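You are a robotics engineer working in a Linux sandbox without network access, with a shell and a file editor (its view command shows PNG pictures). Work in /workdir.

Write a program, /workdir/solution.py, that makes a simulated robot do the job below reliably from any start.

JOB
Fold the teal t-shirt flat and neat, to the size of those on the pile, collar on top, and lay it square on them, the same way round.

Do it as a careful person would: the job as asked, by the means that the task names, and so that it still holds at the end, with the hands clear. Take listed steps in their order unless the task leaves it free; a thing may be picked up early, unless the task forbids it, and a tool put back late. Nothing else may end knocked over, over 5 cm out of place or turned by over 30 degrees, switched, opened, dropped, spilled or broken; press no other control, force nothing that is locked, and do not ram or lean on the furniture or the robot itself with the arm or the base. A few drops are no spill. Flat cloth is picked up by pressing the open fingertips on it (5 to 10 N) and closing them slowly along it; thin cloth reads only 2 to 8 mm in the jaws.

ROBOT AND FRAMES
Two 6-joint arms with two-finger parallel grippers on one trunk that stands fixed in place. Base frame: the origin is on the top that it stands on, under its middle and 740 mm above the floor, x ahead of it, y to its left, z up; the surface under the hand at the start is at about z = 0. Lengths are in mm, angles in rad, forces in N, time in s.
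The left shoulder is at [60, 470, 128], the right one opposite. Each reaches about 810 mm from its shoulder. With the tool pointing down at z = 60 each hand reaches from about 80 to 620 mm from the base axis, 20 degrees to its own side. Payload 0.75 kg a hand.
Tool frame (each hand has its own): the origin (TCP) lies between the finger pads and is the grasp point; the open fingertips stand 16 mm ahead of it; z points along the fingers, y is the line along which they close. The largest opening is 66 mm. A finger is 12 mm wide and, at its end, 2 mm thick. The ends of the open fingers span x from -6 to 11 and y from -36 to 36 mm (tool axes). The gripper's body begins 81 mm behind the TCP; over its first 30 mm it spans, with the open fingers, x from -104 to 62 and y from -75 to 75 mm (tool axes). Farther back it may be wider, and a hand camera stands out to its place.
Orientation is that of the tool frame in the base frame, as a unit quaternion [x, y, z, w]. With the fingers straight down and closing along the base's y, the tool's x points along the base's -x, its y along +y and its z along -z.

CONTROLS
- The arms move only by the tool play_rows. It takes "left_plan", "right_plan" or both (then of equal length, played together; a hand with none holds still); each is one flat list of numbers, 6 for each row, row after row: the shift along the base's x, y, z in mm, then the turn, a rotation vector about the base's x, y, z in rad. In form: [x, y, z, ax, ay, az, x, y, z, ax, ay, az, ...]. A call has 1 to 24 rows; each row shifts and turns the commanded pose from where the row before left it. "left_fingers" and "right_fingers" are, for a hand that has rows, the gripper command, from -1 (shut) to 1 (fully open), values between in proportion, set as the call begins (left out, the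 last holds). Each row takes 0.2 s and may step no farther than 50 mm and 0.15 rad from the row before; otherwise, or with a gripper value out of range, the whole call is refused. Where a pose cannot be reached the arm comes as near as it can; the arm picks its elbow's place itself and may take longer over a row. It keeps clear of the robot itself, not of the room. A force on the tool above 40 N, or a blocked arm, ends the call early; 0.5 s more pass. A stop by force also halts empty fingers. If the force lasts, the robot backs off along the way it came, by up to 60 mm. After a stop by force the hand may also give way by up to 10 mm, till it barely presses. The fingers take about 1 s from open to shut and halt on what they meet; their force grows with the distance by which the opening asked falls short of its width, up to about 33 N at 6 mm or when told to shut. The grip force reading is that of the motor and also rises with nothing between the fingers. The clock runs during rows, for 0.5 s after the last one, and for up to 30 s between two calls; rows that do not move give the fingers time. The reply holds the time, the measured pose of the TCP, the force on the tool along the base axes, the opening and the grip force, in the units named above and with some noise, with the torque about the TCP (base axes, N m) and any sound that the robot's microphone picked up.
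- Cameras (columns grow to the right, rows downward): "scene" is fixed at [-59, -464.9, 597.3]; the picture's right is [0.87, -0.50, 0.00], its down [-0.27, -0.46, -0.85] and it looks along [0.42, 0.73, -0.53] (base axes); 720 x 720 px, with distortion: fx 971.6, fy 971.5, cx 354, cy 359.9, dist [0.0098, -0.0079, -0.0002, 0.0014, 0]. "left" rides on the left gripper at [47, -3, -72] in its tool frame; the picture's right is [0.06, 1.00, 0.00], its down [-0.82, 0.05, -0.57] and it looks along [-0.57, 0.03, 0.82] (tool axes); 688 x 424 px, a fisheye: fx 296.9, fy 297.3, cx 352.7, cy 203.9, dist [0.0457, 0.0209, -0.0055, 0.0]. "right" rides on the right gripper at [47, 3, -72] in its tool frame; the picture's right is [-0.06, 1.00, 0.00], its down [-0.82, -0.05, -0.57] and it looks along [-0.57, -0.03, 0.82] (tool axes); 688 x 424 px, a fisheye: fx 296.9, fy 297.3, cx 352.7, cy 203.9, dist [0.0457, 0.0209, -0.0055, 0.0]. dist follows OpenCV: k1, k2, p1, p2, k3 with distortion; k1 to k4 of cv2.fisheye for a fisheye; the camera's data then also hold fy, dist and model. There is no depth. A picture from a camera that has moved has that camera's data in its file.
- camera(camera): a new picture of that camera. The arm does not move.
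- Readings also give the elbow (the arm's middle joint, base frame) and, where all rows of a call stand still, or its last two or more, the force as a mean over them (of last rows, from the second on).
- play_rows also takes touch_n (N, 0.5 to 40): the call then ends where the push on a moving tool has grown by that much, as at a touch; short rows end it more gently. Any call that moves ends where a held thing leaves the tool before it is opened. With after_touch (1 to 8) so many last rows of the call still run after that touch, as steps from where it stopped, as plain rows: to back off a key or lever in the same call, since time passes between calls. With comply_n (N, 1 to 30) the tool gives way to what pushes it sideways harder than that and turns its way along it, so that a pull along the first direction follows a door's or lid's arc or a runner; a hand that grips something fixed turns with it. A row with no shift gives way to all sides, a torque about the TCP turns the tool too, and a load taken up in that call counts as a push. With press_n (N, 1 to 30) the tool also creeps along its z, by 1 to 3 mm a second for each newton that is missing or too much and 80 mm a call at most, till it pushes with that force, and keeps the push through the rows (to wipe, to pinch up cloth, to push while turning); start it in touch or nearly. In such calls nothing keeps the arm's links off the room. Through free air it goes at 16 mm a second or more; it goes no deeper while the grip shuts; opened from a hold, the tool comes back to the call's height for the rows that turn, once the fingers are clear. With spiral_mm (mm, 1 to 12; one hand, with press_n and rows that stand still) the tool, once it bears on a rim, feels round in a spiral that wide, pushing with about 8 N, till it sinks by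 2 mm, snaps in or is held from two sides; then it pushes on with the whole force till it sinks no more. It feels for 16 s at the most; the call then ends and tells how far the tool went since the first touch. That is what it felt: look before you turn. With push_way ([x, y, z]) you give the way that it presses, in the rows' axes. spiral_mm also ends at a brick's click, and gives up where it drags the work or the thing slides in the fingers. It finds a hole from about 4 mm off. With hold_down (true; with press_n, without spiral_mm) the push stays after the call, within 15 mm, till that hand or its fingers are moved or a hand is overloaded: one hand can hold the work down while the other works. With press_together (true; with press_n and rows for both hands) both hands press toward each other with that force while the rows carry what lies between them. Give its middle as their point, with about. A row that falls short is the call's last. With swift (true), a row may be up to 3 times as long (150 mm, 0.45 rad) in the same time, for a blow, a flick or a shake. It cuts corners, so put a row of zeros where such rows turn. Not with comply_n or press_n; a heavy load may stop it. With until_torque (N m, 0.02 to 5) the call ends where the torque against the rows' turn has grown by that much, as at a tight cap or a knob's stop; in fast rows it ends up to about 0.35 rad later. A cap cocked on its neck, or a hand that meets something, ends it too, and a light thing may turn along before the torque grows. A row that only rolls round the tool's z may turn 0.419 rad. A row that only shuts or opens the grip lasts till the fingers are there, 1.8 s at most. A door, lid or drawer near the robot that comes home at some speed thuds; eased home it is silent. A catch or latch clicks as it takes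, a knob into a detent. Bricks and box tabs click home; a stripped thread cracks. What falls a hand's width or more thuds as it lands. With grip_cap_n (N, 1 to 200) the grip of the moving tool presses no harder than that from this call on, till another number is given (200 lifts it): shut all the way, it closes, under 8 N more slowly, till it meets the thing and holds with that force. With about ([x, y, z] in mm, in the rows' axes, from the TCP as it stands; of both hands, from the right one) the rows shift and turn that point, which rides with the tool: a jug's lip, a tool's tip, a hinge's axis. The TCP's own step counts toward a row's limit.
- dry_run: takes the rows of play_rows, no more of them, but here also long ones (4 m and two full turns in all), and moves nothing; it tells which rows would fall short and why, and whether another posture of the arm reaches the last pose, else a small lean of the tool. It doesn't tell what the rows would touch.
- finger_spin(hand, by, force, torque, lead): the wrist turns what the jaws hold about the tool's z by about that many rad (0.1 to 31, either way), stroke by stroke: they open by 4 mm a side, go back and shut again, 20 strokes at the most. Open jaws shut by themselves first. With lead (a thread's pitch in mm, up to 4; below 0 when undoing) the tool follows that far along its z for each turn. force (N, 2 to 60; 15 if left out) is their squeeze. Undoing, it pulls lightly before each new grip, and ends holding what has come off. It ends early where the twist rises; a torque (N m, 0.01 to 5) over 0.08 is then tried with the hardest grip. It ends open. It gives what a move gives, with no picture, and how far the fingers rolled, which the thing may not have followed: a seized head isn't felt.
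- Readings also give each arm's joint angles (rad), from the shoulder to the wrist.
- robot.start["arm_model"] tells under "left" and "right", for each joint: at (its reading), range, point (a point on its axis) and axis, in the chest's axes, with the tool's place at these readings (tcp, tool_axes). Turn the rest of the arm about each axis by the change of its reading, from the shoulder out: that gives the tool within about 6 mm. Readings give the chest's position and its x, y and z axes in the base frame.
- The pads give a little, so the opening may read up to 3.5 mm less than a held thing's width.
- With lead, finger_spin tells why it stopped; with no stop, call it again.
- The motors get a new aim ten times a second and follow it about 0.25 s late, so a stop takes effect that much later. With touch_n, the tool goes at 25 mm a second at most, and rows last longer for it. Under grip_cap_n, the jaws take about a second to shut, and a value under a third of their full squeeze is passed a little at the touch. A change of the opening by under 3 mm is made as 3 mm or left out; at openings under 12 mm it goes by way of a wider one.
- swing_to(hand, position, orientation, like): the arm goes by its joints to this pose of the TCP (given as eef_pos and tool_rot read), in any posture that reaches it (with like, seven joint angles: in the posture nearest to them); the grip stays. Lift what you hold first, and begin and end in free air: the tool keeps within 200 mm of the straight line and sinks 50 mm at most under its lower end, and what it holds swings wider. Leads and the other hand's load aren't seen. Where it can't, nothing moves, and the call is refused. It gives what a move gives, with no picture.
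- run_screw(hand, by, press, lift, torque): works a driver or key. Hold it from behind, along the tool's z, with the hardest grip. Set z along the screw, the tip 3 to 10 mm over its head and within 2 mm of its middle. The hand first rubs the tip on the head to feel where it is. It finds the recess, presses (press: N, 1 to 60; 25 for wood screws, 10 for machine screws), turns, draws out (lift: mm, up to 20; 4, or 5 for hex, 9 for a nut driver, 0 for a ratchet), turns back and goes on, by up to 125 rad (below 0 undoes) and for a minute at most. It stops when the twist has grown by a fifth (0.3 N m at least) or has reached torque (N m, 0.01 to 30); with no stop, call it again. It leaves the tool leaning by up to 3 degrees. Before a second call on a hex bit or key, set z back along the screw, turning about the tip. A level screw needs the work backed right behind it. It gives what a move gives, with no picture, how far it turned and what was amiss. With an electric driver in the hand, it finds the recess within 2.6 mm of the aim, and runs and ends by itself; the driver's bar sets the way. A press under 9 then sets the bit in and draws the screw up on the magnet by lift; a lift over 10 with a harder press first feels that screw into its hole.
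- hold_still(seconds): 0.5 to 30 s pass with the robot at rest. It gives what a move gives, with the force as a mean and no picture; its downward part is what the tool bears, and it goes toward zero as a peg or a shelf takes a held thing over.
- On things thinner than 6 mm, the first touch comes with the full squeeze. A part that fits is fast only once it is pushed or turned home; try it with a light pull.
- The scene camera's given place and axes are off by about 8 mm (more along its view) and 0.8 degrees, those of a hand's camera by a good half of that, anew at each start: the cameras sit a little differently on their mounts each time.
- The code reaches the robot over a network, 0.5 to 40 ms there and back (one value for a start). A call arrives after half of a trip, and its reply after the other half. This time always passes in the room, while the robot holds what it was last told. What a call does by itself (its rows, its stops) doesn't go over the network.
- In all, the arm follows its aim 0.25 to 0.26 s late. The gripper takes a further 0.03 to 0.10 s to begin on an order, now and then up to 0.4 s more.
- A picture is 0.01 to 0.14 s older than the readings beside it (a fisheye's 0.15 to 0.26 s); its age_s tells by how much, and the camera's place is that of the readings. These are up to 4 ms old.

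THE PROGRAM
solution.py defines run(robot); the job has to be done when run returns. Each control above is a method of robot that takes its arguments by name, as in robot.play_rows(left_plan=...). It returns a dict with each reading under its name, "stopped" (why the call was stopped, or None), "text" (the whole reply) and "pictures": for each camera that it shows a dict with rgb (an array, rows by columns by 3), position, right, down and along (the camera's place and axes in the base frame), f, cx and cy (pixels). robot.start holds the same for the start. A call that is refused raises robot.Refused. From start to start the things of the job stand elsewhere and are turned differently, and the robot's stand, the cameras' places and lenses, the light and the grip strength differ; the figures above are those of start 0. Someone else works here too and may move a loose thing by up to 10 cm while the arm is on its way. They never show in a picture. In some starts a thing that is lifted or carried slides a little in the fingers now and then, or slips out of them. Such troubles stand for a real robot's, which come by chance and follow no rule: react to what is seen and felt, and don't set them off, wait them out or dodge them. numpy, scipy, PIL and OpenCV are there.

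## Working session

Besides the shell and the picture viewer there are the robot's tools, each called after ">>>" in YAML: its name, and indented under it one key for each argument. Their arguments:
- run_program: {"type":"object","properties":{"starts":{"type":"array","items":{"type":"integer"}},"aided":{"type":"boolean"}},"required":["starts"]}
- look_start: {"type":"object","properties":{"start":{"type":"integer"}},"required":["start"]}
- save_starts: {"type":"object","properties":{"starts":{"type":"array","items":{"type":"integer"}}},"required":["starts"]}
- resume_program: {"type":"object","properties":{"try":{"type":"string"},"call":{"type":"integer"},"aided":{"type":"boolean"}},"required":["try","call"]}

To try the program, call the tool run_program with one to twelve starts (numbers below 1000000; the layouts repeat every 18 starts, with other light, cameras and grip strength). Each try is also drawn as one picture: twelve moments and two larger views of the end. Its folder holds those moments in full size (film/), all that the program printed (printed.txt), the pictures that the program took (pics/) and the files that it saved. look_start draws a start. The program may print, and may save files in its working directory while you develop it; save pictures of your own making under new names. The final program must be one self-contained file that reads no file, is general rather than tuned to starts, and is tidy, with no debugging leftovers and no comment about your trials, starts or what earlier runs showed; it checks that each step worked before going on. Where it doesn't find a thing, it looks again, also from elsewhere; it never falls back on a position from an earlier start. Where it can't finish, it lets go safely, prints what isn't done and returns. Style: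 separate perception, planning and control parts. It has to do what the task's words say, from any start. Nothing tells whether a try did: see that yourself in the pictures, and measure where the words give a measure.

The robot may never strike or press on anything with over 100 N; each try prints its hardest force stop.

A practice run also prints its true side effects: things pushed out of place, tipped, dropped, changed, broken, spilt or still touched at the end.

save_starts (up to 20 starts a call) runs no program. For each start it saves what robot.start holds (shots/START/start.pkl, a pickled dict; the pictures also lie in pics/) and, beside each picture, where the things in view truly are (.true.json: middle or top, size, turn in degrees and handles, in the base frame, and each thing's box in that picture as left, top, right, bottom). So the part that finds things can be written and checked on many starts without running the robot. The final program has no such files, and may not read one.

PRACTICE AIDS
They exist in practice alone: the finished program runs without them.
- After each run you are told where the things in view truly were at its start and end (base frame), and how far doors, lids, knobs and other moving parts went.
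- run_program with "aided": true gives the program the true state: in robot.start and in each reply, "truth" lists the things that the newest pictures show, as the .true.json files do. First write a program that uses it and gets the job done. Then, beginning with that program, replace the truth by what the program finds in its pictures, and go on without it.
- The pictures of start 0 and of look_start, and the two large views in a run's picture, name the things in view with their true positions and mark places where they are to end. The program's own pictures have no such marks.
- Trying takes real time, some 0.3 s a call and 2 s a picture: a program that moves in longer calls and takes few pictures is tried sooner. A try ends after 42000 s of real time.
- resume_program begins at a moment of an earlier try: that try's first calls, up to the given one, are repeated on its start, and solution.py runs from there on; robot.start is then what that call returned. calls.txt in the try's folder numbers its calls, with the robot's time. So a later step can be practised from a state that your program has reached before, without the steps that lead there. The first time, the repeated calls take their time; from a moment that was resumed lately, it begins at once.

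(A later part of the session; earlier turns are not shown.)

```bash
cd /workdir; sed -n 520,1060p solution.py
```

```text
    @classmethod
    def on(cls, table_map):
        mask = blob(table_map.cloth)
        if mask.sum() * table_map.chart.cell ** 2 < 8000:
            raise Trouble('the shirt is not in view')
        return cls(table_map, mask)

    @property
    def points(self):
        return self.map.chart.place(np.argwhere(self.mask))

    @property
    def area(self):
        return self.mask.sum() * self.map.chart.cell ** 2

    def extreme(self, direction, near=None, radius=np.inf):
        points = self.points
        if near is not None:
            points = points[np.linalg.norm(points - near, axis=1) < radius]
        if not len(points):
            raise Trouble('no cloth where a corner should be')
        reach = points @ direction
        return points[reach > reach.max() - 2].mean(0)

    def edge(self, near, outward, radius):
        """Where the line through near leaves the cloth in the direction outward."""
        line = near + np.arange(-radius, radius, 0.5)[:, None] * outward
        inside = np.flatnonzero(self.map.chart.sample(self.mask, line) > 0.5)
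        if not len(inside) or inside[-1] == len(line) - 1:
            raise Trouble('no edge where one should be')
        return line[inside[-1]]

    def lobe(self, corner, radius=30.0):
        points = self.points
        return points[np.linalg.norm(points - corner, axis=1) < radius].mean(0)

    def sides(self, frame, ahead):
        """How far it reaches to the left and to the right of frame's axis, so far ahead."""
        a, b = frame.local(self.points).T
        across = b[abs(a - ahead) < 8]
        return np.array([across.max(initial=0), -across.min(initial=0)])

    def ends(self):
        points = self.points
        longest = towards(max(range(0, 180, 5), key=lambda angle: np.ptp(points @ towards(angle))))
        return [self.extreme(longest), self.extreme(-longest)]

    def rear_corners(self, frame):
        return [self.extreme(unit(side * frame.left - frame.ahead)) for side in (1, -1)]


def find_shirt(views, mounts, room, before=None):
    """The loose shirt. Its ink is sought view by view: on a heap, some of them show it merged with the table."""
    def drawn(some):
        return draw_map(some, mounts, TABLE_CHART, room.table + 5, room)

    shirt = Shirt.on(drawn(views))
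    near = cv2.dilate(shirt.mask.astype(np.uint8), TABLE_CHART.disc(20)) > 0
    unmoved = before.unmoved + 1 if before and (shirt.mask != before.mask).sum() < 0.2 * shirt.mask.sum() else 0
    return replace(shirt, ink=near & np.any([drawn([view]).ink for view in views], 0), unmoved=unmoved)


def find_sleeve_ends(shirt):
    """In a heap as it is tossed down, the sleeves trail to either side of the chest, which the print marks."""
    chart = shirt.map.chart
    if shirt.ink.sum() * chart.cell ** 2 < 200 or shirt.area > 0.35 * SHIRT_AREA:
        return None
    trail = heading(shirt.points.mean(0) - np.median(chart.place(np.argwhere(shirt.ink)), 0))
    return [shirt.extreme(towards(trail + turn)) for turn in (-62, 68)]


def find_neighbouring_corners(shirt):
    """On cloth that lies doubled: the corner that stands off the line between its ends, and the end next to it."""
    ends = shirt.ends()
    line = Frame.across(*ends)
    apex = max((shirt.extreme(way * line.ahead) for way in (1, -1)), key=lambda corner: abs(line.local(corner)[0]))
    end = min(ends, key=lambda end: abs(distance(end, apex) - 2 * HALF_BODY))
    return sorted([apex, end], key=lambda corner: -corner @ towards(70))


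def find_square_end(shirt):
    """A frame that points away from the shirt's end, if it has one that is square and as wide as the body."""
    cell, depth, margin = 5.0, 150.0, 35.0
    a, b = np.moveaxis(Chart.around(BASE, depth + margin, 2 * (HALF_BODY + margin), cell).points(), -1, 0)
    end = ((a > (margin - depth) / 2) & (abs(b) < HALF_BODY - 5)).astype(np.float32)

    def mismatch(frame):
        seen = shirt.map.chart.sample(shirt.mask, Chart.around(frame, 700, 640, cell).points())
        return cv2.matchTemplate(seen, end, cv2.TM_SQDIFF).min() / end.sum()

    middle = shirt.points.mean(0)
    best = min((Frame(middle, angle) for angle in np.arange(-180, 180, 5.0)), key=mismatch)
    return best if mismatch(best) < 0.115 else None


def find_hem_corners(shirt, chest):
    """The left and the right corner of the hem, if the body lies open."""
    frame = chest or find_square_end(shirt)
    if not frame:
        return None
    corners = shirt.rear_corners(frame)
    return corners if 1.3 * HALF_BODY < distance(*corners) < 2.25 * HALF_BODY else None


def lies_face_down(shirt):
    return shirt.area > 0.8 * SHIRT_AREA and find_print_spot(shirt.map)[1] < 500


def lies_straight(shirt, chest):
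    """Whether it lies face up at its full length, with the collar away from the robot."""
    if not chest or abs(chest.angle) > 35:
        return False
    a, b = chest.local(shirt.points).T
    lanes = [a[abs(b - lane) < 6] for lane in (-45, 0, 45)]
    return all(len(lane) and np.ptp(lane) > BODY_LENGTH - 30 for lane in lanes)


def centre_line(shirt, chest):
    """The chest's frame moved onto the line between the middles of the strip's two ends."""
    front, back = (chest.point(ahead, np.subtract(*shirt.sides(chest, ahead)) / 2) for ahead in (50, -280))
    return Frame(front, heading(front - back)).at(-50)


def strip_error(shirt, chest, pile):
    """The strip's worst fault, as a part of what may pass: sticking out, a wrong width, bulging."""
    stations = pile.length / 2 - np.arange(50, BODY_LENGTH - 20, 16)
    beyond = np.array([shirt.sides(chest, ahead) for ahead in stations]) - (pile.width / 2 - FLARE)
    surplus = beyond.sum(1)
    bulge = surplus[len(surplus) // 2] - (surplus[0] + surplus[-1]) / 2
    return max(beyond.max() / 33, abs(np.median(surplus)) / 18, bulge / 20)


def stacking_error(top_map, chest, pile):
    """How far the shirt on the pile is off its corners, or any cloth beyond its edges."""
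    half = np.array([pile.length, pile.width]) / 2
    corners = (half * [[1, 1], [1, -1], [-1, 1], [-1, -1]]).T
    off = abs(pile.frame.local(chest.point(*corners)) - corners.T).max()
    return max(off, (abs(pile.frame.local(Shirt.on(top_map).points)) - half).max())


def find_shift(before, now):
    """How far the cloth in the close map now lies from where the map before has it, and the part that still differs."""
    chart, margin = now.chart, 45
    shape = tuple(n + 2 * int(margin / chart.cell) for n in chart.shape)
    wide = Chart(chart.frame.at(margin, margin), shape, chart.cell)
    was_known = before.chart.sample(before.known, wide.points())
    was = before.chart.sample(before.plain, wide.points()) * was_known
    cloth, bare = now.plain.astype(np.float32), (now.known & ~now.plain).astype(np.float32)
    differ = cv2.matchTemplate(was, bare, cv2.TM_CCORR) + cv2.matchTemplate(was_known - was, cloth, cv2.TM_CCORR)
    differ /= np.maximum(cv2.matchTemplate(was_known, cloth + bare, cv2.TM_CCORR), 1)
    shifts = np.moveaxis(np.indices(differ.shape), 0, -1) * chart.cell - margin
    index = np.unravel_index((differ + 2e-5 * (shifts ** 2).sum(-1)).argmin(), differ.shape)
    return Frame(np.zeros(2), chart.frame.angle).point(*shifts[index]), float(differ[index])


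# ---------------------------------------------------------------- planning: arm postures

DOWN = Rot.from_quat([0, 1, 0, 0])
YAW_MIDDLE = {'left': -55.0, 'right': 55.0}  # the wrist rolls half a turn either way from about here
HAND_BALLS = np.array([  # x, y, z, radius in tool axes: fingers, body, both cameras, wrist
    [0, -22, -50, 20], [0, 22, -50, 20], [0, -48, -96, 30], [0, 48, -96, 30], [44, 0, -88, 22],
    [-55, 0, -105, 25], [-95, 0, -125, 38], [0, 0, -140, 38], [0, 0, -200, 44]], float)
ARM_BALLS = np.array([[0.2, 32], [0.4, 32], [0.6, 32], [0.8, 32], [1.0, 45]])  # part of the way to the elbow, radius
BALL_RADII = np.r_[HAND_BALLS[:, 3], ARM_BALLS[:, 1]]
POLE = ((60.0, 58.0), (120.0, 40.0), (900.0, 20.0))  # on the base's axis: up to which height, radius
WALL_HEIGHT = 340.0
LEAST_REACH = {'left': 130.0, 'right': 235.0}  # of the wrist; the right elbow has no room to lean back
SIDE_LIMIT = 550.0  # a wall may stand right beside an arm's plate
TILTS = np.array([t for t in itertools.product(np.arange(-80, 81, 8.0), repeat=2) if np.hypot(*t) <= 80])
TWISTS = np.array([0, -15, 15, -30, 30, -45, 45, -60, 60], float)
FORBIDDEN = 10000.0  # the cost of a pose that is out of reach or too near to something
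HOVER = 65.0  # from so far off, a pinch is aimed


def rotation(yaw, tilt):
    """The tool pointing down, turned by yaw, its fingers then leaned by the vector tilt."""
    yaw, tilt = np.radians(yaw), np.radians(tilt)
    zero = np.zeros_like(yaw)
    lean = Rot.from_rotvec(np.stack([tilt[..., 1], -tilt[..., 0], zero], -1))
    return lean * Rot.from_rotvec(np.stack([zero, zero, yaw], -1)) * DOWN


def reachable_yaw(hand, yaw):
    return YAW_MIDDLE[hand] + wrap(yaw - YAW_MIDDLE[hand])


@dataclass
class Pose:
    """Where the fingertips are and how the tool is turned; at yaw 0 they close along y."""
    tip: np.ndarray
    yaw: float = 0.0
    tilt: np.ndarray = field(default_factory=lambda: np.zeros(2))

    @classmethod
    def of(cls, hand, tip, rot):
        z = rot.apply(UP)
        tilt = unit(z[:2]) * math.degrees(math.acos(np.clip(-z[2], -1, 1)))
        yaw = heading((rot.inv() * rotation(0.0, tilt)).inv().apply([1, 0, 0]) * [1, -1, 1])
        return cls(tip, reachable_yaw(hand, yaw), tilt)

    @property
    def rot(self):
        return rotation(self.yaw, self.tilt)

    def moved(self, shift):
        return replace(self, tip=self.tip + shift)

    def drawn_back(self, by):
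        return self.moved(-by * self.rot.apply(UP))

    def blend(self, other, part):
        return Pose(*(a + (b - a) * part for a, b in
                      ((self.tip, other.tip), (self.yaw, other.yaw), (self.tilt, other.tilt))))


def postures(hand, tip, yaw, tilt):
    """For many tool turns at one tip place: the balls that bound the arm, and how far it is overstrained."""
    tool = rotation(yaw, tilt).as_matrix()
    x, y, z = np.moveaxis(tool, -1, 0)
    tcp = tip - TIP * z
    elbow, wrist, hinge = arm_links(hand, tcp, z)
    reach, upper, fore = wrist - SHOULDER[hand], unit(elbow - SHOULDER[hand]), unit(wrist - elbow)
    twist = np.arctan2(dot(hinge, z), dot(np.cross(hinge, fore), z))
    pitch = np.arccos(dot(fore, z))
    roll = np.degrees(np.arctan2(reach[:, 1], reach[:, 0])) - yaw
    roll = np.radians(roll + wrap(np.degrees(np.arctan2(dot(fore, y), -dot(fore, x))) - roll))
    beyond = (pitch - 2.03, 0.35 - pitch, abs(twist) - 1.7, abs(roll) - 2.8,
              np.arccos(upper[:, 2]) - 1.4, np.arccos(dot(upper, fore)) - 2.45)  # rad
    strain = 100 * np.maximum(beyond, 0).sum(0) + np.maximum(np.linalg.norm(reach, axis=1) - 588, 0)
    strain += np.maximum(LEAST_REACH[hand] - np.linalg.norm(reach[:, :2], axis=1), 0)
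    hand_balls = tcp[:, None] + np.einsum('nij,bj->nbi', tool, HAND_BALLS[:, :3])
    arm_balls = wrist[:, None] + ARM_BALLS[:, :1] * (elbow - wrist)[:, None]
    return np.concatenate([hand_balls, arm_balls], 1), strain


def room_clearance(room, balls):
    """The least gap between each set of balls and the table, the wall, the pole and the pile."""
    z = balls[..., 2] - room.table
    gaps = [z + 6, SIDE_LIMIT - abs(balls[..., 1]),
            np.maximum(-room.wall.local(balls)[..., 0], z - WALL_HEIGHT)]
    from_pole = np.hypot(np.maximum(balls[..., 0], 0), balls[..., 1])  # no arm gets round behind it
    gaps += [np.hypot(np.maximum(from_pole - radius, 0), np.maximum(z - top, 0)) for top, radius in POLE]
    if room.pile:
        pile = room.pile
        outside = np.maximum(abs(pile.frame.local(balls)) - [pile.length / 2, pile.width / 2], 0)
        gaps.append(np.hypot(np.linalg.norm(outside, axis=-1), np.maximum(balls[..., 2] - pile.top, 0)))
    return (np.min(gaps, 0) - BALL_RADII).min(-1)


def crowding(gap):
    return FORBIDDEN * (gap < 8) + 20 * np.maximum(8 - gap, 0) + 0.6 * np.maximum(30 - gap, 0)


def best_poses(room, choices, back=0.0):
    """choices: hand -> (tip, yaws, tilts, costs). Gives the cheapest poses that keep clear, and their cost.

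    With back, they must also keep clear when drawn back that far along the fingers.
    """
    rated = {}
    for hand, (tip, yaw, tilt, cost) in choices.items():
        balls, strain = postures(hand, tip, yaw, tilt)
        if back:
            drawn_back, more = postures(hand, tip - back * rotation(yaw, tilt).apply(UP), yaw, tilt)
            strain, cost = np.maximum(strain, more), cost + crowding(room_clearance(room, drawn_back))
        cost = cost + FORBIDDEN * (strain > 0) + 20 * strain + crowding(room_clearance(room, balls))
        order = np.argsort(cost)
        order = np.r_[order[:40], order[40:600:8]]
        rated[hand] = order, cost[order], balls[order]
    if len(rated) == 1:
        picks, total = [0], next(iter(rated.values()))[1][0]
    else:
        (_, cost_a, balls_a), (_, cost_b, balls_b) = rated.values()
        apart = np.linalg.norm(balls_a[:, None, :, None] - balls_b[None, :, None], axis=-1)
        cost = cost_a[:, None] + cost_b + crowding((apart - BALL_RADII[:, None] - BALL_RADII).min((2, 3)))
        picks, total = np.unravel_index(cost.argmin(), cost.shape), cost.min()
    poses = {}
    for (hand, (tip, yaw, tilt, _)), pick in zip(choices.items(), picks):
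        index = rated[hand][0][pick]
        poses[hand] = Pose(np.asarray(tip, float), float(yaw[index]), tilt[index])
    return poses, float(total)


def free_choices(wish, before, firm):
    """Any turn of the tool, priced by how far it is from the wish and from the pose before.

    firm is a further price on the lean that would turn held cloth within its own plane.
    """
    yaw = np.repeat(wish.yaw + TWISTS, len(TILTS))
    tilt = np.tile(TILTS + wish.tilt, (len(TWISTS), 1))
    cost = 0.8 * abs(yaw - wish.yaw) + np.linalg.norm(tilt - wish.tilt, axis=1)
    cost += firm * abs((tilt - wish.tilt) @ towards(wish.yaw))
    if before:
        cost += 0.01 * ((yaw - before.yaw) ** 2 + ((tilt - before.tilt) ** 2).sum(1))
    return wish.tip, yaw, tilt, cost


def pinch_choices(tip, yaw, slack, wished_tilt):
    """Turns that keep both fingertips level: the tool may lean only about the line along which they close."""
    twist, lean = (g.ravel() for g in np.meshgrid(np.arange(-slack, slack + 1, 5.0), np.arange(-48, 49, 3.0)))
    turn = np.radians(yaw + twist)
    tilt = lean[:, None] * np.c_[np.cos(turn), np.sin(turn)]
    return tip, yaw + twist, tilt, 1.5 * abs(twist) + np.linalg.norm(tilt - wished_tilt, axis=1)


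def plan_path(room, wishes, start=None, firm=0.0):
    """wishes: a list of hand -> Pose. Gives the nearest poses that can be had, and their cost."""
    path, total = [], 0.0
    for wish in wishes:
        before = path[-1] if path else start or {}
        poses, cost = best_poses(room, {h: free_choices(w, before.get(h), firm) for h, w in wish.items()})
        path.append(poses)
        total += cost
    return path, total


@dataclass
class Grasp:
    """A place on the cloth's outline and how to pinch it."""
    kind: str  # 'corner', 'edge' or 'spot'
    point: np.ndarray
    outward: np.ndarray
    closing: float  # the heading along which the fingers close
    opening: float
    inset: float = 0.0
    slack: float = 15.0  # by which the closing heading may be missed
    lean: float = 0.0  # wished for, with the fingers pointing inward
    layers: int = 1  # of cloth that the pinch has to take

    @property
    def centre(self):
        return self.point - self.inset * self.outward

    def found_on(self, shirt, shift):
        """The same grasp on a new view of the shirt, which shows it shifted by about that much."""
        point = self.point + shift
        if self.kind == 'corner':
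            point = shirt.extreme(self.outward, point, 22)
        elif self.kind == 'edge':
            point = shirt.edge(point, self.outward, 32)
        return replace(self, point=point)


@dataclass
class Way:
    """Where a hand carries what it holds: the place, how far that is turned, and the wished lean of the fingers."""
    tip: np.ndarray
    turn: float = 0.0
    tilt: np.ndarray = field(default_factory=lambda: np.zeros(2))


def off_wall(room, tip):
    """The place, drawn back if it lies below the wall's top and too near to it."""
    too_near = max(room.wall.local(tip)[0] + 25, 0) * (tip[2] < room.table + WALL_HEIGHT + 20)
    return tip - np.r_[too_near * room.wall.ahead, 0]


def plan_carry(room, grasps, legs, firm):
    """The pinch poses from which the legs (lists of hand -> Way) are carried out best, the legs' poses, the cost."""
    plans = []
    ways = [way for leg in legs for way in leg]
    for flips in itertools.product((-90, 90), repeat=len(grasps)):
        yaws = {h: reachable_yaw(h, g.closing + flip) for (h, g), flip in zip(grasps.items(), flips)}
        choices = {h: pinch_choices(np.r_[g.centre, room.table], yaws[h], g.slack, -g.lean * g.outward)
                   for h, g in grasps.items()}
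        pinch, cost = best_poses(room, choices, HOVER)
        if cost > FORBIDDEN:
            continue
        wishes = [{h: Pose(off_wall(room, w.tip), pinch[h].yaw + w.turn, w.tilt) for h, w in way.items()}
                  for way in ways]
        path, more = plan_path(room, wishes, pinch, firm)
        plans.append((3 * cost + more, pinch, path))
    if not plans:
        return None, None, np.inf
    cost, pinch, path = min(plans, key=lambda plan: plan[0])
    ends = np.cumsum([len(leg) for leg in legs])
    return pinch, [path[end - len(leg):end] for end, leg in zip(ends, legs)], cost


def spaced_like(poses, planned, got):
    """The poses with the hands as much farther apart, and as much out of level, as got is against planned."""
    if len(poses) == 1:
        return poses
    line, planned, got = (p['left'].tip - p['right'].tip for p in (poses, planned, got))
    half = (unit(line) * (np.linalg.norm(got) - np.linalg.norm(planned)) + UP * (got - planned)) / 2
    return {'left': poses['left'].moved(half), 'right': poses['right'].moved(-half)}


def plan_travel(room, start, goal, height=130.0):
    """A way for the hands over the things on the table."""
    level = room.table + height
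    a, b = ({h: p.moved(UP * max(level - p.tip[2], 0)) for h, p in poses.items()} for poses in (start, goal))
    far = max(max(distance(a[h].tip, b[h].tip) / 110, abs(a[h].yaw - b[h].yaw) / 40) for h in goal)
    wishes = [{h: a[h].blend(b[h], part) for h in goal} for part in np.linspace(0, 1, 2 + int(far))]
    return plan_path(room, wishes)[0] + [goal]


# ---------------------------------------------------------------- planning: how the shirt is handled

SIDES = {'left': 1, 'right': -1}
TABLE_MIDDLE = np.array([320.0, 90.0])  # of the part that both hands reach
PLACES = np.array(list(itertools.product(np.arange(420.0, 561, 10), np.arange(-40.0, 261, 10))))
ZIGZAG = 27.0  # by which the hands go beyond the left fold before they turn back
HANDS_APART = 78.0  # on the strip: so far in, the pinches keep the side folds shut
PLEAT = 26.0  # of each half of the strip, taken up into the fingers


@dataclass
class Handling:
    """Pinches, the legs (ways, mm a row) along which they are carried, and where the fingers slip off to."""
    name: str
    grasps: dict
    legs: list
    away: dict = field(default_factory=dict)
    firm: float = 0.0


@dataclass
class Plan:
    """A handling with the poses for its pinches and its legs."""
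    handling: Handling
    pinch: dict
    paths: list
    cost: float

    @property
    def name(self):
        return self.handling.name


@dataclass
class Patting:
    """Poses in which the fingertips, so far open, press the cloth flat."""
    name: str
    poses: list
    opening: float


def choose_plan(room, handlings):
    """For the first handling that the arms can do, else the one they come nearest to; None if no pinch is in reach."""
    plans = []
    for handling in handlings:
        legs = [ways for ways, _ in handling.legs]
        plans.append(Plan(handling, *plan_carry(room, handling.grasps, legs, handling.firm)))
        if plans[-1].cost < FORBIDDEN:
            break
    return min((plan for plan in plans if plan.pinch), key=lambda plan: plan.cost, default=None)


@dataclass
class Hold:
    """The line between the two pinches: the left hand is on its frame's left."""
    frame: Frame
    half: float
    floor: float
    leans: dict

    @classmethod
    def of(cls, grasps, room, stretch=0.0):
        left, right = (grasps[h].centre for h in HANDS)
        leans = {h: g.lean for h, g in grasps.items()}
        return cls(Frame.across(left, right), distance(left, right) / 2 + stretch, room.table, leans)

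    def over(self, frame, ahead, height, lean=0.0):
        """The hands' ways with the line across frame, so far ahead of it and so high."""
        turn = wrap(frame.angle - self.frame.angle)
        return {h: Way(np.r_[frame.point(ahead, side * self.half), self.floor + height], turn,
                       lean * frame.ahead - side * self.leans[h] * frame.left) for h, side in SIDES.items()}

    def along(self, frame, *stations):
        return [self.over(frame, *station) for station in stations]


def table_clearance(room, points):
    """How far places on the table lie from the wall, the pole's foot, the arms' plates and the pile."""
    pile = room.pile
    from_pile = abs(pile.frame.local(points)) - [pile.length / 2 + 10, pile.width / 2 + 10]
    from_plates = np.maximum(points[..., 0] - 170, 370 - abs(points[..., 1]))
    return np.min([-room.wall.local(points)[..., 0], np.linalg.norm(points, axis=-1) - POLE[0][1], from_plates,
                   from_pile.max(-1), 450 - points[..., 1]], 0)


def excess(value, scale):
    return (np.maximum(value, 0) / scale) ** 2


def choose_place(room, outline, visits, angles, wrists=()):
    """The frame in which cloth of this half outline lies clear and the visits (hand, a, b, height) are easiest.

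    wrists are places (hand, a, b) over which a wrist must get for the next pinch.
    """
    outline = np.concatenate([np.linspace(p, q, 6) for p, q in zip(outline, outline[1:])])
    cloth = np.concatenate([outline * [1, part] for part in np.linspace(-1, 1, 7)])
    options = []
    for angle in angles:
        turn = Frame(np.zeros(2), angle)
        cost = excess(30 - table_clearance(room, PLACES[:, None] + turn.point(*cloth.T)).min(1), 6)
        for hand, a, b, height in visits:
            tip = PLACES + turn.point(a, b)
            out = np.linalg.norm(tip - SHOULDER[hand][:2], axis=1)
            stretch = np.hypot(out, height + WRIST + TIP - SHOULDER[hand][2])
            cost += excess(stretch - 560, 80) + excess(stretch - 785, 6)
            cost += excess(200 - out, 25) + excess(135 - np.linalg.norm(tip, axis=1), 20)
            cost += excess(room.wall.local(tip)[:, 0] + 70, 25) * (height < WALL_HEIGHT)
        for hand, a, b in wrists:
            cost += excess(np.linalg.norm(PLACES + turn.point(a, b) - SHOULDER[hand][:2], axis=1) - 555, 8)
        options.append((cost.min(), Frame(PLACES[cost.argmin()], angle)))
    return min(options, key=lambda option: option[0])[1]


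def both_hands(a, half, height):
    return [(hand, a, side * half, height) for hand, side in SIDES.items()]


def plan_stretch(room, shirt, ends, span):
    """Lifts the heap by two ends, draws them that far apart, and lays it down with the rest towards the robot."""
    middle = shirt.points.mean(0)
    ends = sorted(map(shirt.lobe, ends), key=lambda end: -end[1])
    grasps = {h: Grasp('spot', end, unit(end - middle), closing=100, opening=43, slack=30)
              for h, end in zip(HANDS, ends)}
    wide = replace(Hold.of(grasps, room), frame=Frame(middle, 0.0), half=min(span / 2, HALF_SPAN) - 15)
    outline = [(25, 0), (25, HALF_SPAN), (-60, HALF_SPAN), (-70, HALF_BODY + 20), (-300, HALF_BODY + 20), (-300, 0)]
    place = choose_place(room, outline, both_hands(0, wide.half, 35) + both_hands(-270, wide.half, 370), [0])
    lift = [{h: Way(np.r_[g.centre, room.table + 190]) for h, g in grasps.items()},
            replace(wide, half=170).over(place, -200, 370), wide.over(place, -270, 370)]
    lay = wide.along(place, (-280, 300), (-220, 220), (-130, 130), (-40, 70), (0, 35))
    yield Handling('stretch', grasps, [(lift, 35), (lay, 30)])


def plan_flattening(room, shirt, corners):
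    """Hangs the shirt from a left and a right corner and lays it out flat, ending with them near the robot."""
    edge, length = Frame.across(*corners), BODY_LENGTH
    inward = np.sign(edge.local(shirt.points.mean(0))[0])
    outward = [unit(side * edge.left - inward * edge.ahead) for side in SIDES.values()]
    grasps = {h: Grasp('corner', corner, out, closing=heading(out), opening=33, inset=5)
              for h, corner, out in zip(HANDS, corners, outward)}
    hold = Hold.of(grasps, room)
    outline = [(0, 0), (-95, HALF_SPAN - 15), (-195, 200), (-170, HALF_BODY), (-length, HALF_BODY), (-length, 0)]
    place = choose_place(room, outline, both_hands(20, hold.half, length) + both_hands(-length, hold.half, 10),
                         np.arange(-25, 1, 2.5), [('left', -170, -75), ('right', 130 - length, -75)])
    lift = hold.along(hold.frame, (70 * inward, 150), (150 * inward, 320))
```

```bash
cd /workdir; sed -n 1060,1570p solution.py
```

```text
    lift = hold.along(hold.frame, (70 * inward, 150), (150 * inward, 320))
    lift += hold.along(place, (-70, length + 35), (20, length + 15))
    lay = hold.along(place, (20, length + 3), (-35, length - 30), (-220, 215), (-335, 110, 15), (20 - length, 35, 30))
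    legs = [(lift, 35), (lay, 28), (hold.along(place, (5 - length, 10, 30)), 15)]
    away = {h: 12 * unit(side * place.left - place.ahead) for h, side in SIDES.items()}
    for slack in (10, 45):
        yield Handling('flatten', {h: replace(g, slack=slack) for h, g in grasps.items()}, legs, away)


def fold_line_grasps(shirt, collar, corners, half):
    """Grasps at the shoulder and at the hem, just inside the fold line that lies by half to the right."""
    shoulder, hem = collar.at(-20), collar.at(-BODY_LENGTH)
    if corners and distance(*corners) > 1.65 * HALF_BODY:
        hem = Frame.across(*corners)
    top, bottom = (shirt.edge(end.point(0, 6 - min(out, shirt.sides(end, -30 * way)[1])), way * end.ahead, 45)
                   for end, way, out in ((shoulder, 1, half - 4), (hem, -1, half + 5)))
    line = unit(top - bottom)
    return {'left': Grasp('edge', top, line, closing=heading(line) + 90, opening=42, inset=17),
            'right': Grasp('edge', bottom, -line, closing=heading(line) + 90, opening=54, inset=24, layers=2)}


def plan_side_folds(room, shirt, chest, corners):
    """Hangs the shirt from its right fold line and lays it down in a zigzag, which tucks both sides under."""
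    half, length = room.pile.width / 2 - FLARE, BODY_LENGTH
    grasps = fold_line_grasps(shirt, chest.at(room.pile.length / 2), corners, half)
    hold = Hold.of(grasps, room, stretch=7)
    visits = [(hand, a, b, height) for hand, a in zip(HANDS, (-30, 10 - length))
              for b, height in ((-110, 360), (50, 170), (0, 100), (-half, 10))]
    strip = choose_place(room, [(0, 0), (0, half + 13), (-length, half + 13), (-length, 0)],
                         visits + both_hands(-length / 2, half, 0), np.arange(-10, 6, 2.5))
    fold = strip.at(-10 - length / 2, half, turn=-90)  # on the left fold, pointing to the right one
    left, right = shirt.sides(chest, -room.pile.length / 2)
    right = np.clip(right, half - 20, half)
    missed = left + right - 2 * half if abs(left - half) < 30 else 0  # by folds that are there already
    width, hang = 2 * half - missed / 2 - 3, right + HALF_SPAN - 1
    sleeve = ZIGZAG + hang - width + 3
    lift = hold.along(hold.frame, (-40, 130), (-90, 260))
    lift += hold.along(fold, (half + ZIGZAG + 10, hang + 36), (sleeve + 8, hang + 36))
    touch_down = hold.along(fold, (sleeve, hang))
    lay_left_side = hold.along(fold, (ZIGZAG + 72, width + 71), (ZIGZAG - 8, width))
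    lay_middle = hold.along(fold, (52, width - 35), (width / 2, width / 2 + 4, -15), (width - 23, 40, -30))
    set_down = hold.along(fold, (width - 1, 16, -30))
    legs = [(lift, 35), (touch_down, 18), (lay_left_side, 25), (lay_middle, 22), (set_down, 15)]
    yield Handling('fold', grasps, legs, {h: 10 * fold.ahead for h in HANDS})


def plan_stacking(room, shirt, chest):
    """Lifts the strip at its middle, so that the halves hang back to back, and lays it on the pile, collar first."""
    pile = room.pile
    front, strip = pile.length / 2, centre_line(shirt, chest)
    edges = [shirt.edge(strip.point(-front - 4, side * pile.width / 2), side * strip.left, 45)
             for side in SIDES.values()]
    inset = (distance(*edges) - HANDS_APART) / 2
    grasps = {h: Grasp('edge', edge, side * strip.left, closing=strip.angle, opening=FULL_OPENING, inset=inset,
                       slack=0, lean=lean, layers=4) for (h, side), edge, lean in zip(SIDES.items(), edges, (44, 4))}
    hold = Hold.of(grasps, room, stretch=3)
    lift = hold.along(hold.frame, (35, 90), (85, 175), (100, 260))
    hold = replace(hold, floor=pile.top)
    hang, rear = pile.length + 4 - PLEAT, -front - 4
    for start in front + np.array([25, 10, -5]):
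        reach = distance(pile.frame.point(start, hold.half), SHOULDER['left'][:2])
        skew = np.interp(reach, (600, 720), (-7, 11))  # the cloth hangs farther right as the left arm stretches
        landing = pile.frame.at(start, skew)
        legs = [(lift, 22), (hold.along(landing, (8, hang + 42)), 25), (hold.along(landing, (0, hang + 15)), 12),
                (hold.along(landing, (-45, hang - 25)), 18), (hold.along(pile.frame, (0, front), (rear + 58, 48)), 20),
                (hold.along(pile.frame, (rear + PLEAT, 20)), 12)]
        yield Handling('stack', grasps, legs, {h: -10 * pile.frame.ahead for h in HANDS}, firm=1.0)


def plan_drag(room, shirt):
    """Draws a shirt that lies out of reach towards the middle, with one hand."""
    way = TABLE_MIDDLE - shirt.points.mean(0)
    spot = shirt.lobe(shirt.extreme(unit(way)))
    grasp = Grasp('spot', spot, unit(way), closing=90, opening=40, slack=45)
    for hand in sorted(HANDS, key=lambda h: distance(spot, SHOULDER[h][:2])):
        ways = [{hand: Way(np.r_[spot + part * way, room.table + 30])} for part in (0.6, 1.2)]
        yield Handling('drag', {hand: grasp}, [(ways, 25)])


def plan_trailing(room, poses, hand):
    """The path on which hand lays the shirt across the table, while the other hand, which lost it, stands aside."""
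    aside = {h: Pose(np.array([330.0, 420 * side, 300]), poses[h].yaw) for h, side in SIDES.items()}
    tips = [np.r_[TABLE_MIDDLE + (100, SIDES[hand] * out - 30), room.table + height]
            for out, height in ((-150, 400), (40, 170), (240, 25))]
    path = plan_path(room, [{**aside, hand: replace(aside[hand], tip=tip)} for tip in tips])[0]
    return plan_travel(room, poses, path[0], height=280) + path[1:]


def pat_poses(room, hand, frame, spots, height):
    """Poses with both fingertips in line with frame; spots that are out of reach are left out."""
    yaw = reachable_yaw(hand, frame.angle - 90 * SIDES[hand])
    options = [best_poses(room, {hand: pinch_choices(np.r_[frame.point(*spot), height], yaw, 10, np.zeros(2))})
               for spot in spots]
    return [poses for poses, cost in options if cost < FORBIDDEN]


def plan_creasing(room, shirt, chest):
    """Pats along both side folds of the strip, so that they keep their shape when it is lifted."""
    lane = shirt.sides(chest, -room.pile.length / 2).mean() - 12
    spots = [(a, side * lane) for side in (1, -1) for a in np.linspace(50, -265, 5)[::side]]
    return Patting('crease', pat_poses(room, 'left', centre_line(shirt, chest), spots, room.table + 18), 40)


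def plan_smoothing(room, chest):
    """Pats the shirt on the pile all over; the sides come first, so that they do not spread."""
    lane = room.pile.width / 2 - 28
    spots = [(a, part * lane) for a in (-55, 40) for part in (1, -1, 0, 0.55, -0.55)]
    return Patting('smooth', pat_poses(room, 'right', chest, spots, room.pile.top + FOLDED_HEIGHT), 46)


def next_handlings(room, shirt, chest, history, neat_strip):
    """What would bring the shirt on from how it lies, the best first."""
    corners, sleeves, last = find_hem_corners(shirt, chest), find_sleeve_ends(shirt), history[-1]
    if neat_strip and last == 'crease':
        yield plan_stacking(room, shirt, chest)
    if lies_straight(shirt, chest) and (last == 'flatten' or not corners):
        yield plan_side_folds(room, shirt, chest, corners)
    if corners:
        hem = Frame.across(*corners)
        if -30 < hem.angle < 110 and lies_face_down(shirt):  # hung from its right side, it is turned like a page
            yield plan_flattening(room, shirt, [shirt.extreme(towards(hem.angle - 35)), corners[1]])
        yield plan_flattening(room, shirt, corners if abs(hem.angle) < 110 else corners[::-1])
    if last in ('fold', 'crease'):
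        yield plan_flattening(room, shirt, shirt.rear_corners(BASE))
    if sleeves and set(history) <= {'start', 'trouble'}:
        yield plan_stretch(room, shirt, sleeves, 2 * HALF_SPAN)
    if last in ('stretch', 'flatten') and shirt.area > 0.4 * SHIRT_AREA:
        yield plan_flattening(room, shirt, find_neighbouring_corners(shirt))
    yield plan_stretch(room, shirt, shirt.ends(), distance(*shirt.ends()) + 50)
    yield plan_drag(room, shirt)


def feasible_plans(room, options):
    for handlings in options:
        with suppress(Trouble):
            plan = choose_plan(room, handlings)
            if plan:
                yield plan


def plan_next(room, shirt, history):
    """The next step; history names those so far. With each fold that was made, more is let pass in the strip."""
    chest = find_chest(shirt.map, room.pile)
    lenience = 1 + 0.3 * history[:-1].count('fold')
    neat_strip = lies_straight(shirt, chest) and strip_error(shirt, chest, room.pile) < lenience
    if neat_strip and history[-1] == 'fold':
        return plan_creasing(room, shirt, chest)
    futile = max(shirt.unmoved - 1, 0)  # once a step has twice changed nothing, the others take their turns
    options = next_handlings(room, shirt, chest, history, neat_strip)
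    plans = list(itertools.islice(feasible_plans(room, options), futile + 1))
    if not plans:
        raise Trouble('the shirt is out of reach')
    return plans[futile % len(plans)]


# ---------------------------------------------------------------- control

MAX_ROWS = 24
MAX_SHIFT, MAX_TURN = 49.0, 0.148  # mm and rad in one row
MOST_MISS = 40.0  # by which a hand may end off its way
LEAST_BEND = 0.35  # rad; rows may fail to move an elbow that is straighter


def tracks_through(start, path, step, rest):
    """Each hand's poses, row by row, from start through path and for rest rows more."""
    tracks = {h: [pose] for h, pose in start.items()}
    for before, goal in zip([start] + path, path):
        count = 1
        for h, a in before.items():
            turn = math.radians(math.hypot(goal[h].yaw - a.yaw, distance(goal[h].tilt, a.tilt)))
            count = max(count, math.ceil(distance(goal[h].tip, a.tip) / step), math.ceil(1.15 * turn / MAX_TURN))
        for h, track in tracks.items():
            track += [before[h].blend(goal[h], (i + 1) / count) for i in range(count)]
    for track in tracks.values():
        track[-1:] = [track[-2].blend(track[-1], 0.7)] + track[-1:] * (1 + rest)  # a short last row stops softly
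    return tracks


def split_rows(rows):
    """Divides the rows (hand -> array) that are too long for the robot."""
    sizes = [np.linalg.norm(r.reshape(-1, 2, 3), axis=2) / [MAX_SHIFT, MAX_TURN] for r in rows.values()]
    parts = 1 + np.max(sizes, (0, 2)).astype(int)
    return {h: np.repeat(r / parts[:, None], parts, 0) for h, r in rows.items()}


class Arms:
    """Moves the hands in corrected coordinates: what the cameras showed to be wrong in the readings is taken out."""

    def __init__(self, robot):
        self.robot = robot
        self.reading = robot.start
        self.offsets = {h: np.zeros(6) for h in HANDS}

    def read_tool(self, hand):
        return np.array(self.reading[hand + '_eef_pos'], float), Rot.from_quat(self.reading[hand + '_tool_rot'])

    def pose(self, hand):
        tcp, tool = turn_joints(hand, *self.read_tool(hand), self.offsets[hand])
        return Pose.of(hand, tcp + TIP * tool.apply(UP), tool)

    def poses(self, hands=HANDS):
        return {h: self.pose(h) for h in hands}

    def miss(self, poses):
        return max(distance(self.pose(h).tip, p.tip) for h, p in poses.items())

    def gap(self, hand):
        return self.reading[hand + '_finger_gap']

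    def rows(self, hand, poses):
        tool = Rot.concatenate([p.rot for p in poses])
        tcp = np.array([p.tip for p in poses]) - TIP * tool.apply(UP)
        tcp, tool = turn_joints(hand, tcp, tool, -self.offsets[hand])
        tcp -= trailing(hand, tcp, tool.apply(UP), np.array(self.reading[hand + '_force']))
        return np.c_[np.diff(tcp, axis=0), (tool[1:] * tool[:-1].inv()).as_rotvec()]

    def command(self, control, **arguments):
        try:
            self.reading = control(**arguments)
        except self.robot.Refused as refusal:
            raise Trouble(f'a move was refused: {refusal}') from refusal
        if self.reading['stopped']:
            raise Trouble('a move was stopped: ' + self.reading['stopped'])

    def play(self, rows, opening=None, **how):
        """Plays rows (hand -> array) in as many calls as they need, up to a row that is out of reach."""
        if opening is not None:
            opening = opening if isinstance(opening, dict) else dict.fromkeys(rows, opening)
            how.update({h + '_fingers': 2 * opening[h] / FULL_OPENING - 1 for h in rows})
        for first in range(0, len(next(iter(rows.values()))), MAX_ROWS):
            plans = {h + '_plan': r[first:first + MAX_ROWS].ravel().tolist() for h, r in rows.items()}
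            self.command(self.robot.play_rows, **plans, **how)
            if 'out of reach' in self.reading['text']:
                break

    def follow(self, path, step=40.0, opening=None, rest=0):
        """Goes through path (a list of hand -> Pose), at most step mm a row; a pose out of reach is skipped."""
        for _ in range(3):
            tracks = tracks_through(self.poses(path[0]), path, step, rest)
            self.play(split_rows({h: self.rows(h, track) for h, track in tracks.items()}), opening)
            if self.miss(path[-1]) < MOST_MISS:
                return
            path = path[1 + np.argmin([self.miss(poses) for poses in path]):] or path[-1:]
        raise Trouble('a hand did not get to its place')

    def bend_elbow(self, hand):
        """Takes an arm that is nearly straight back a little: by its joints and by rows in turn, till it follows."""
        for attempt in range(5):
            joints, (tcp, tool) = self.reading[hand + '_joint angles'], self.read_tool(hand)
            if joints[3] > LEAST_BEND:
                return
            inward = unit((SHOULDER[hand] - tcp) * [1, 1, 0])
            with suppress(Trouble):
                if attempt % 2:
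                    self.play({hand: np.tile(np.r_[25 * inward, 0, 0, 0], (10, 1))})
                else:
                    self.command(self.robot.swing_to, hand=hand, position=(tcp + 90 * inward).tolist(),
                                 orientation=tool.as_quat().tolist(), like=list(joints))

    def stand(self, hands, rows, opening=None, **how):
        self.play({h: np.zeros((rows, 6)) for h in hands}, opening, **how)

    def picture(self, hand):
        return self.robot.camera(camera=hand)['pictures'][hand]


# ---------------------------------------------------------------- skills

CAMERA_FROM_TIP = np.array([47.0, 0.0, -88.0])
PARKED = {'left': ((300, 330, 260), 0, (0, 0)), 'right': ((300, -300, 250), 0, (0, 0))}  # fingertips, yaw, tilt
FIRST_LOOKS = [
    {'left': ((160, 170, 340), 0, (-8, 0)), 'right': ((120, -230, 340), 0, (-24, 8))},
    {'left': ((330, 140, 330), 0, (-16, 0)), 'right': ((340, -240, 290), 0, (-16, 0))},
    {'left': ((200, 40, 230), -20, (0, 0)), 'right': ((190, -330, 220), 20, (-8, 8))},
    {'left': ((210, 290, 280), -35, (0, 0)), 'right': ((220, -70, 270), 0, (-16, 0))}]
SURVEY_LOOKS = [dict(PARKED, left=look) for look in (
    ((140, 160, 360), 0, (-8, -8)), ((290, 270, 360), 0, (-8, -8)), ((380, 90, 340), 0, (-8, -16)))]
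ELSEWHERE = np.array([[0, 0, 0], [0, 30, 20], [-10, -15, 35]], float)  # shifts of the looks, one after each trouble
PRESS = {1: 6, 2: 7, 4: 9}  # N with which the fingertips take up so many layers
LEAST_GAP = {1: 0.9, 2: 3.25, 4: 5.0}  # the opening that tells of so many layers in the jaws
FARTHER_IN = {'corner': 5, 'edge': 5, 'spot': 20}  # with each new attempt at a pinch
PAT = 8  # N with which the fingertips flatten cloth


class Worker:
    """Looks and handles cloth."""

    def __init__(self, robot):
        self.arms = Arms(robot)
        self.room = Room()
        self.mounts = {}
        self.shirt = None
        self.troubles = 0

    def raw_view(self, hand):
        return View.of(hand, self.arms.picture(hand), *self.arms.read_tool(hand))

    def view(self, hand):
        return self.mounts[hand].corrected(self.raw_view(hand))

    def travel(self, goal):
        for hand in goal:
            self.arms.bend_elbow(hand)
        self.arms.follow(plan_travel(self.room, self.arms.poses(goal), goal), 45, FULL_OPENING, rest=2)

    def take_post(self, look):
        shift = ELSEWHERE[self.troubles % len(ELSEWHERE)]
        wish = {h: Pose(tip + shift, yaw, np.array(tilt, float)) for h, (tip, yaw, tilt) in look.items()}
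        self.travel(plan_path(self.room, [wish])[0][0])

    def learn_room(self):
        """Looks from several places, learns the errors of cameras and arms, and finds the pile and the wall."""
        views = []
        for look in FIRST_LOOKS:
            self.take_post(look)
            views += [self.raw_view(h) for h in HANDS]
        self.mounts, places = adjust_mounts(views, {h: find_mount([v for v in views if v.hand == h]) for h in HANDS})
        self.arms.offsets = {h: mount.offsets for h, mount in self.mounts.items()}
        views = [self.mounts[v.hand].corrected(v) for v in views]
        self.room.wall = find_wall(draw_map(views, self.mounts, TABLE_CHART, self.room.table)) or self.room.wall
        rough = find_pile(views, self.mounts, places)
        self.room.pile = find_folded(self.look_at_pile(rough, rough.top), rough.top)

    def look_at_pile(self, pile, height):
        frame, views = pile.frame, []
        tilt = -20 * frame.ahead
        for ahead in (-45, 15, 75):
            tip = np.r_[frame.point(ahead), height + 220] - rotation(frame.angle, tilt).apply(CAMERA_FROM_TIP)
            self.take_post(dict(PARKED, right=(tip, frame.angle, tilt)))
            views.append(self.view('right'))
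        return draw_map(views, self.mounts, Chart.around(frame, 460, 460, 1.0), height)

    def find_pile_again(self):
        pile = self.room.pile
        frame = find_chest(self.look_at_pile(pile, pile.top), pile)
        self.room.pile = frame and replace(pile, frame=frame)
        if not frame:
            raise Trouble('the pile is not where it was')

    def survey(self):
        """The loose shirt, seen from above by the left camera."""
        views = []
        for look in SURVEY_LOOKS:
            self.take_post(look)
            views.append(self.view('left'))
        self.shirt = find_shirt(views, self.mounts, self.room, self.shirt)
        return self.shirt

    def aim(self, grasps):
        """The grasps as a close look shows them."""
        close = {h: draw_map([self.view(h)], self.mounts, Chart.around(Frame(g.point, 0.0), 180, 180, 1.0),
                             self.room.table + 4, self.room) for h, g in grasps.items()}
        shifts, differences = zip(*(find_shift(self.shirt.map, close[h]) for h in grasps))
        if max(differences) < 0.15 and distance(shifts[0], shifts[-1]) < 28:
            for shift in sorted(shifts, key=np.linalg.norm):  # a slanting view adds a shift of its own
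                with suppress(Trouble):
                    return {h: g.found_on(Shirt(close[h], close[h].cloth), shift) for h, g in grasps.items()}
        if not self.shirt.unmoved:
            raise Trouble('from close by, the shirt is not where it was seen')
        return grasps  # a second survey has borne them out; high cloth misleads the close look

    def pinch(self, grasps, poses):
        """Presses the open fingertips on the cloth and shuts them; harder and farther in where they took too little."""
        arms, hands = self.arms, list(grasps)
        openings = {h: g.opening for h, g in grasps.items()}
        for attempt, press in enumerate(np.linspace(max(PRESS[g.layers] for g in grasps.values()), 10, 3)):
            if attempt:
                arms.stand(hands, 1, openings)
            spots = {h: grasps[h].centre - attempt * FARTHER_IN[grasps[h].kind] * grasps[h].outward for h in hands}
            aims = {h: replace(poses[h], tip=np.r_[spot, self.room.table]) for h, spot in spots.items()}
            arms.follow([{h: p.moved(28 * UP) for h, p in aims.items()}], 25, openings, rest=1)
            arms.follow([{h: p.moved(10 * UP) for h, p in aims.items()}], 15)
            arms.stand(hands, 5, press_n=press, push_way=[0, 0, -1])
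            arms.stand(hands, 6, 0, press_n=press, push_way=[0, 0, -1])
            hands = [h for h in hands if arms.gap(h) < LEAST_GAP[grasps[h].layers]]
            if not hands:
                break
        if hands and self.troubles < 2:  # later on, any hold at all has to do
            raise Trouble(f'the {hands[0]} hand took up too little cloth')
        return arms.poses(grasps)

    def check_hold(self, hands):
        """If the shirt has left one hand in the air, the other one lays it down."""
        holding = [h for h in hands if self.arms.gap(h) >= LEAST_GAP[1]]
        if holding == hands:
            return
        if self.arms.pose(hands[0]).tip[2] < self.room.table + 55:
            raise Trouble('a hand holds no cloth')
        if holding:
            self.arms.follow(plan_trailing(self.room, self.arms.poses(), holding[0]), 30)
        raise Slip('the shirt slipped out of a hand')

    def carry(self, legs):
        """Follows the legs (path, mm a row); if an arm is stopped, brings the cloth back the way it came."""
        way = []
        for path, step in legs:
            done, way = len(way), way + path
            try:
                self.arms.follow(path, step)
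            except Trouble:
                reached = min(range(done, len(way)), key=lambda i: self.arms.miss(way[i]))
                self.arms.follow(way[max(reached - 1, 0)::-1], 28)
                raise
            self.check_hold(list(path[-1]))
        if self.arms.miss(way[-1]) > 7:
            self.arms.follow(way[-1:], legs[-1][1])

    def let_go(self, hands, away):
        """Opens a little and draws the fingers off the cloth in the direction away (hand -> vector)."""
        self.arms.stand(hands, 1, 24)
        off = {h: p.moved(np.r_[away.get(h, (0, 0)), 12]) for h, p in self.arms.poses(hands).items()}
        clear = plan_path(self.room, [{h: p.drawn_back(30).moved(30 * UP) for h, p in off.items()}])[0]
        self.arms.follow([off] + clear, 20)

    def pat(self, patting):
        """Presses the cloth flat, spot by spot."""
        self.shirt = None  # this is not meant to move it, so the next survey is not compared with the last
        self.take_post(PARKED)
        for poses in patting.poses:
            above = {h: p.moved(45 * UP) for h, p in poses.items()}
            if poses is patting.poses[0]:
                self.travel(above)
            self.arms.follow([above], 35, patting.opening)
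            try:
                self.arms.follow([poses], 20)
                self.arms.stand(list(poses), 6, press_n=PAT, push_way=[0, 0, -1])
            finally:
                self.arms.follow([above], 25)

    def handle(self, plan):
        """Carries out the plan, with the pinches aimed anew from close by."""
        handling, grasps = plan.handling, plan.handling.grasps
        if len(grasps) == 1:
            self.take_post(PARKED)
        self.travel({h: p.drawn_back(HOVER) for h, p in plan.pinch.items()})
        grasps = self.aim(grasps)
        try:
            pinched = self.pinch(grasps, plan.pinch)
            self.room.table = min(p.tip[2] for p in pinched.values()) - 1
            legs = [([spaced_like(poses, plan.pinch, pinched) for poses in path], step)
                    for path, (_, step) in zip(plan.paths, handling.legs)]
            self.carry([([{h: p.moved(25 * UP) for h, p in pinched.items()}], 13)] + legs)
        finally:
            self.let_go(list(grasps), handling.away)


# ---------------------------------------------------------------- the job

MOST_STEPS, MOST_TROUBLES = 24, 7
STACK_TOLERANCE = 25.0


class Job:
    """Looks how the shirt lies and does what that calls for, till it lies on the pile."""

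    def __init__(self, worker):
        self.worker, self.room = worker, worker.room
        self.history = ['start']
        self.missing = 'the pile was not found'

    def work_on_shirt(self):
        self.missing = 'the shirt is not folded and on the pile'
        if self.history[-1] == 'crease':
            self.worker.find_pile_again()
        shirt = self.worker.survey()
        plan = plan_next(self.room, shirt, self.history)
        if isinstance(plan, Patting):
            self.worker.pat(plan)
        else:
            self.worker.handle(plan)
        self.history.append(plan.name)

    def look_at_stack(self):
        """Where the shirt lies on the pile, and how far it is off."""
        pile = self.room.pile
        top_map = self.worker.look_at_pile(pile, pile.top + FOLDED_HEIGHT)
        chest = find_chest(top_map, pile)
        if not chest:
            raise Trouble('the print does not show on top of the pile')
        return chest, stacking_error(top_map, chest, pile)

    def finish_stack(self):
        self.missing = 'the shirt is on the pile, but not smoothed'
        self.worker.pat(plan_smoothing(self.room, self.look_at_stack()[0]))
        error = self.look_at_stack()[1]
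        self.missing = f'the shirt is on the pile, but {error:.0f} mm off' if error > STACK_TOLERANCE else None

    def run(self):
        while len(self.history) < MOST_STEPS and self.worker.troubles < MOST_TROUBLES:
            try:
                if not self.room.pile:
                    self.worker.learn_room()
                if 'stack' in self.history:
                    self.finish_stack()
                    break
                self.work_on_shirt()
            except Trouble as trouble:
                print('Trouble:', trouble)
                self.history.append('slip' if isinstance(trouble, Slip) else 'trouble')
                self.worker.troubles += 1
        try:
            self.worker.take_post(PARKED)
        except Trouble as trouble:
            print('The hands are not parked:', trouble)
        print(f'Not done: {self.missing}.' if self.missing else 'Done.')


def run(robot):
    Job(Worker(robot)).run()
```

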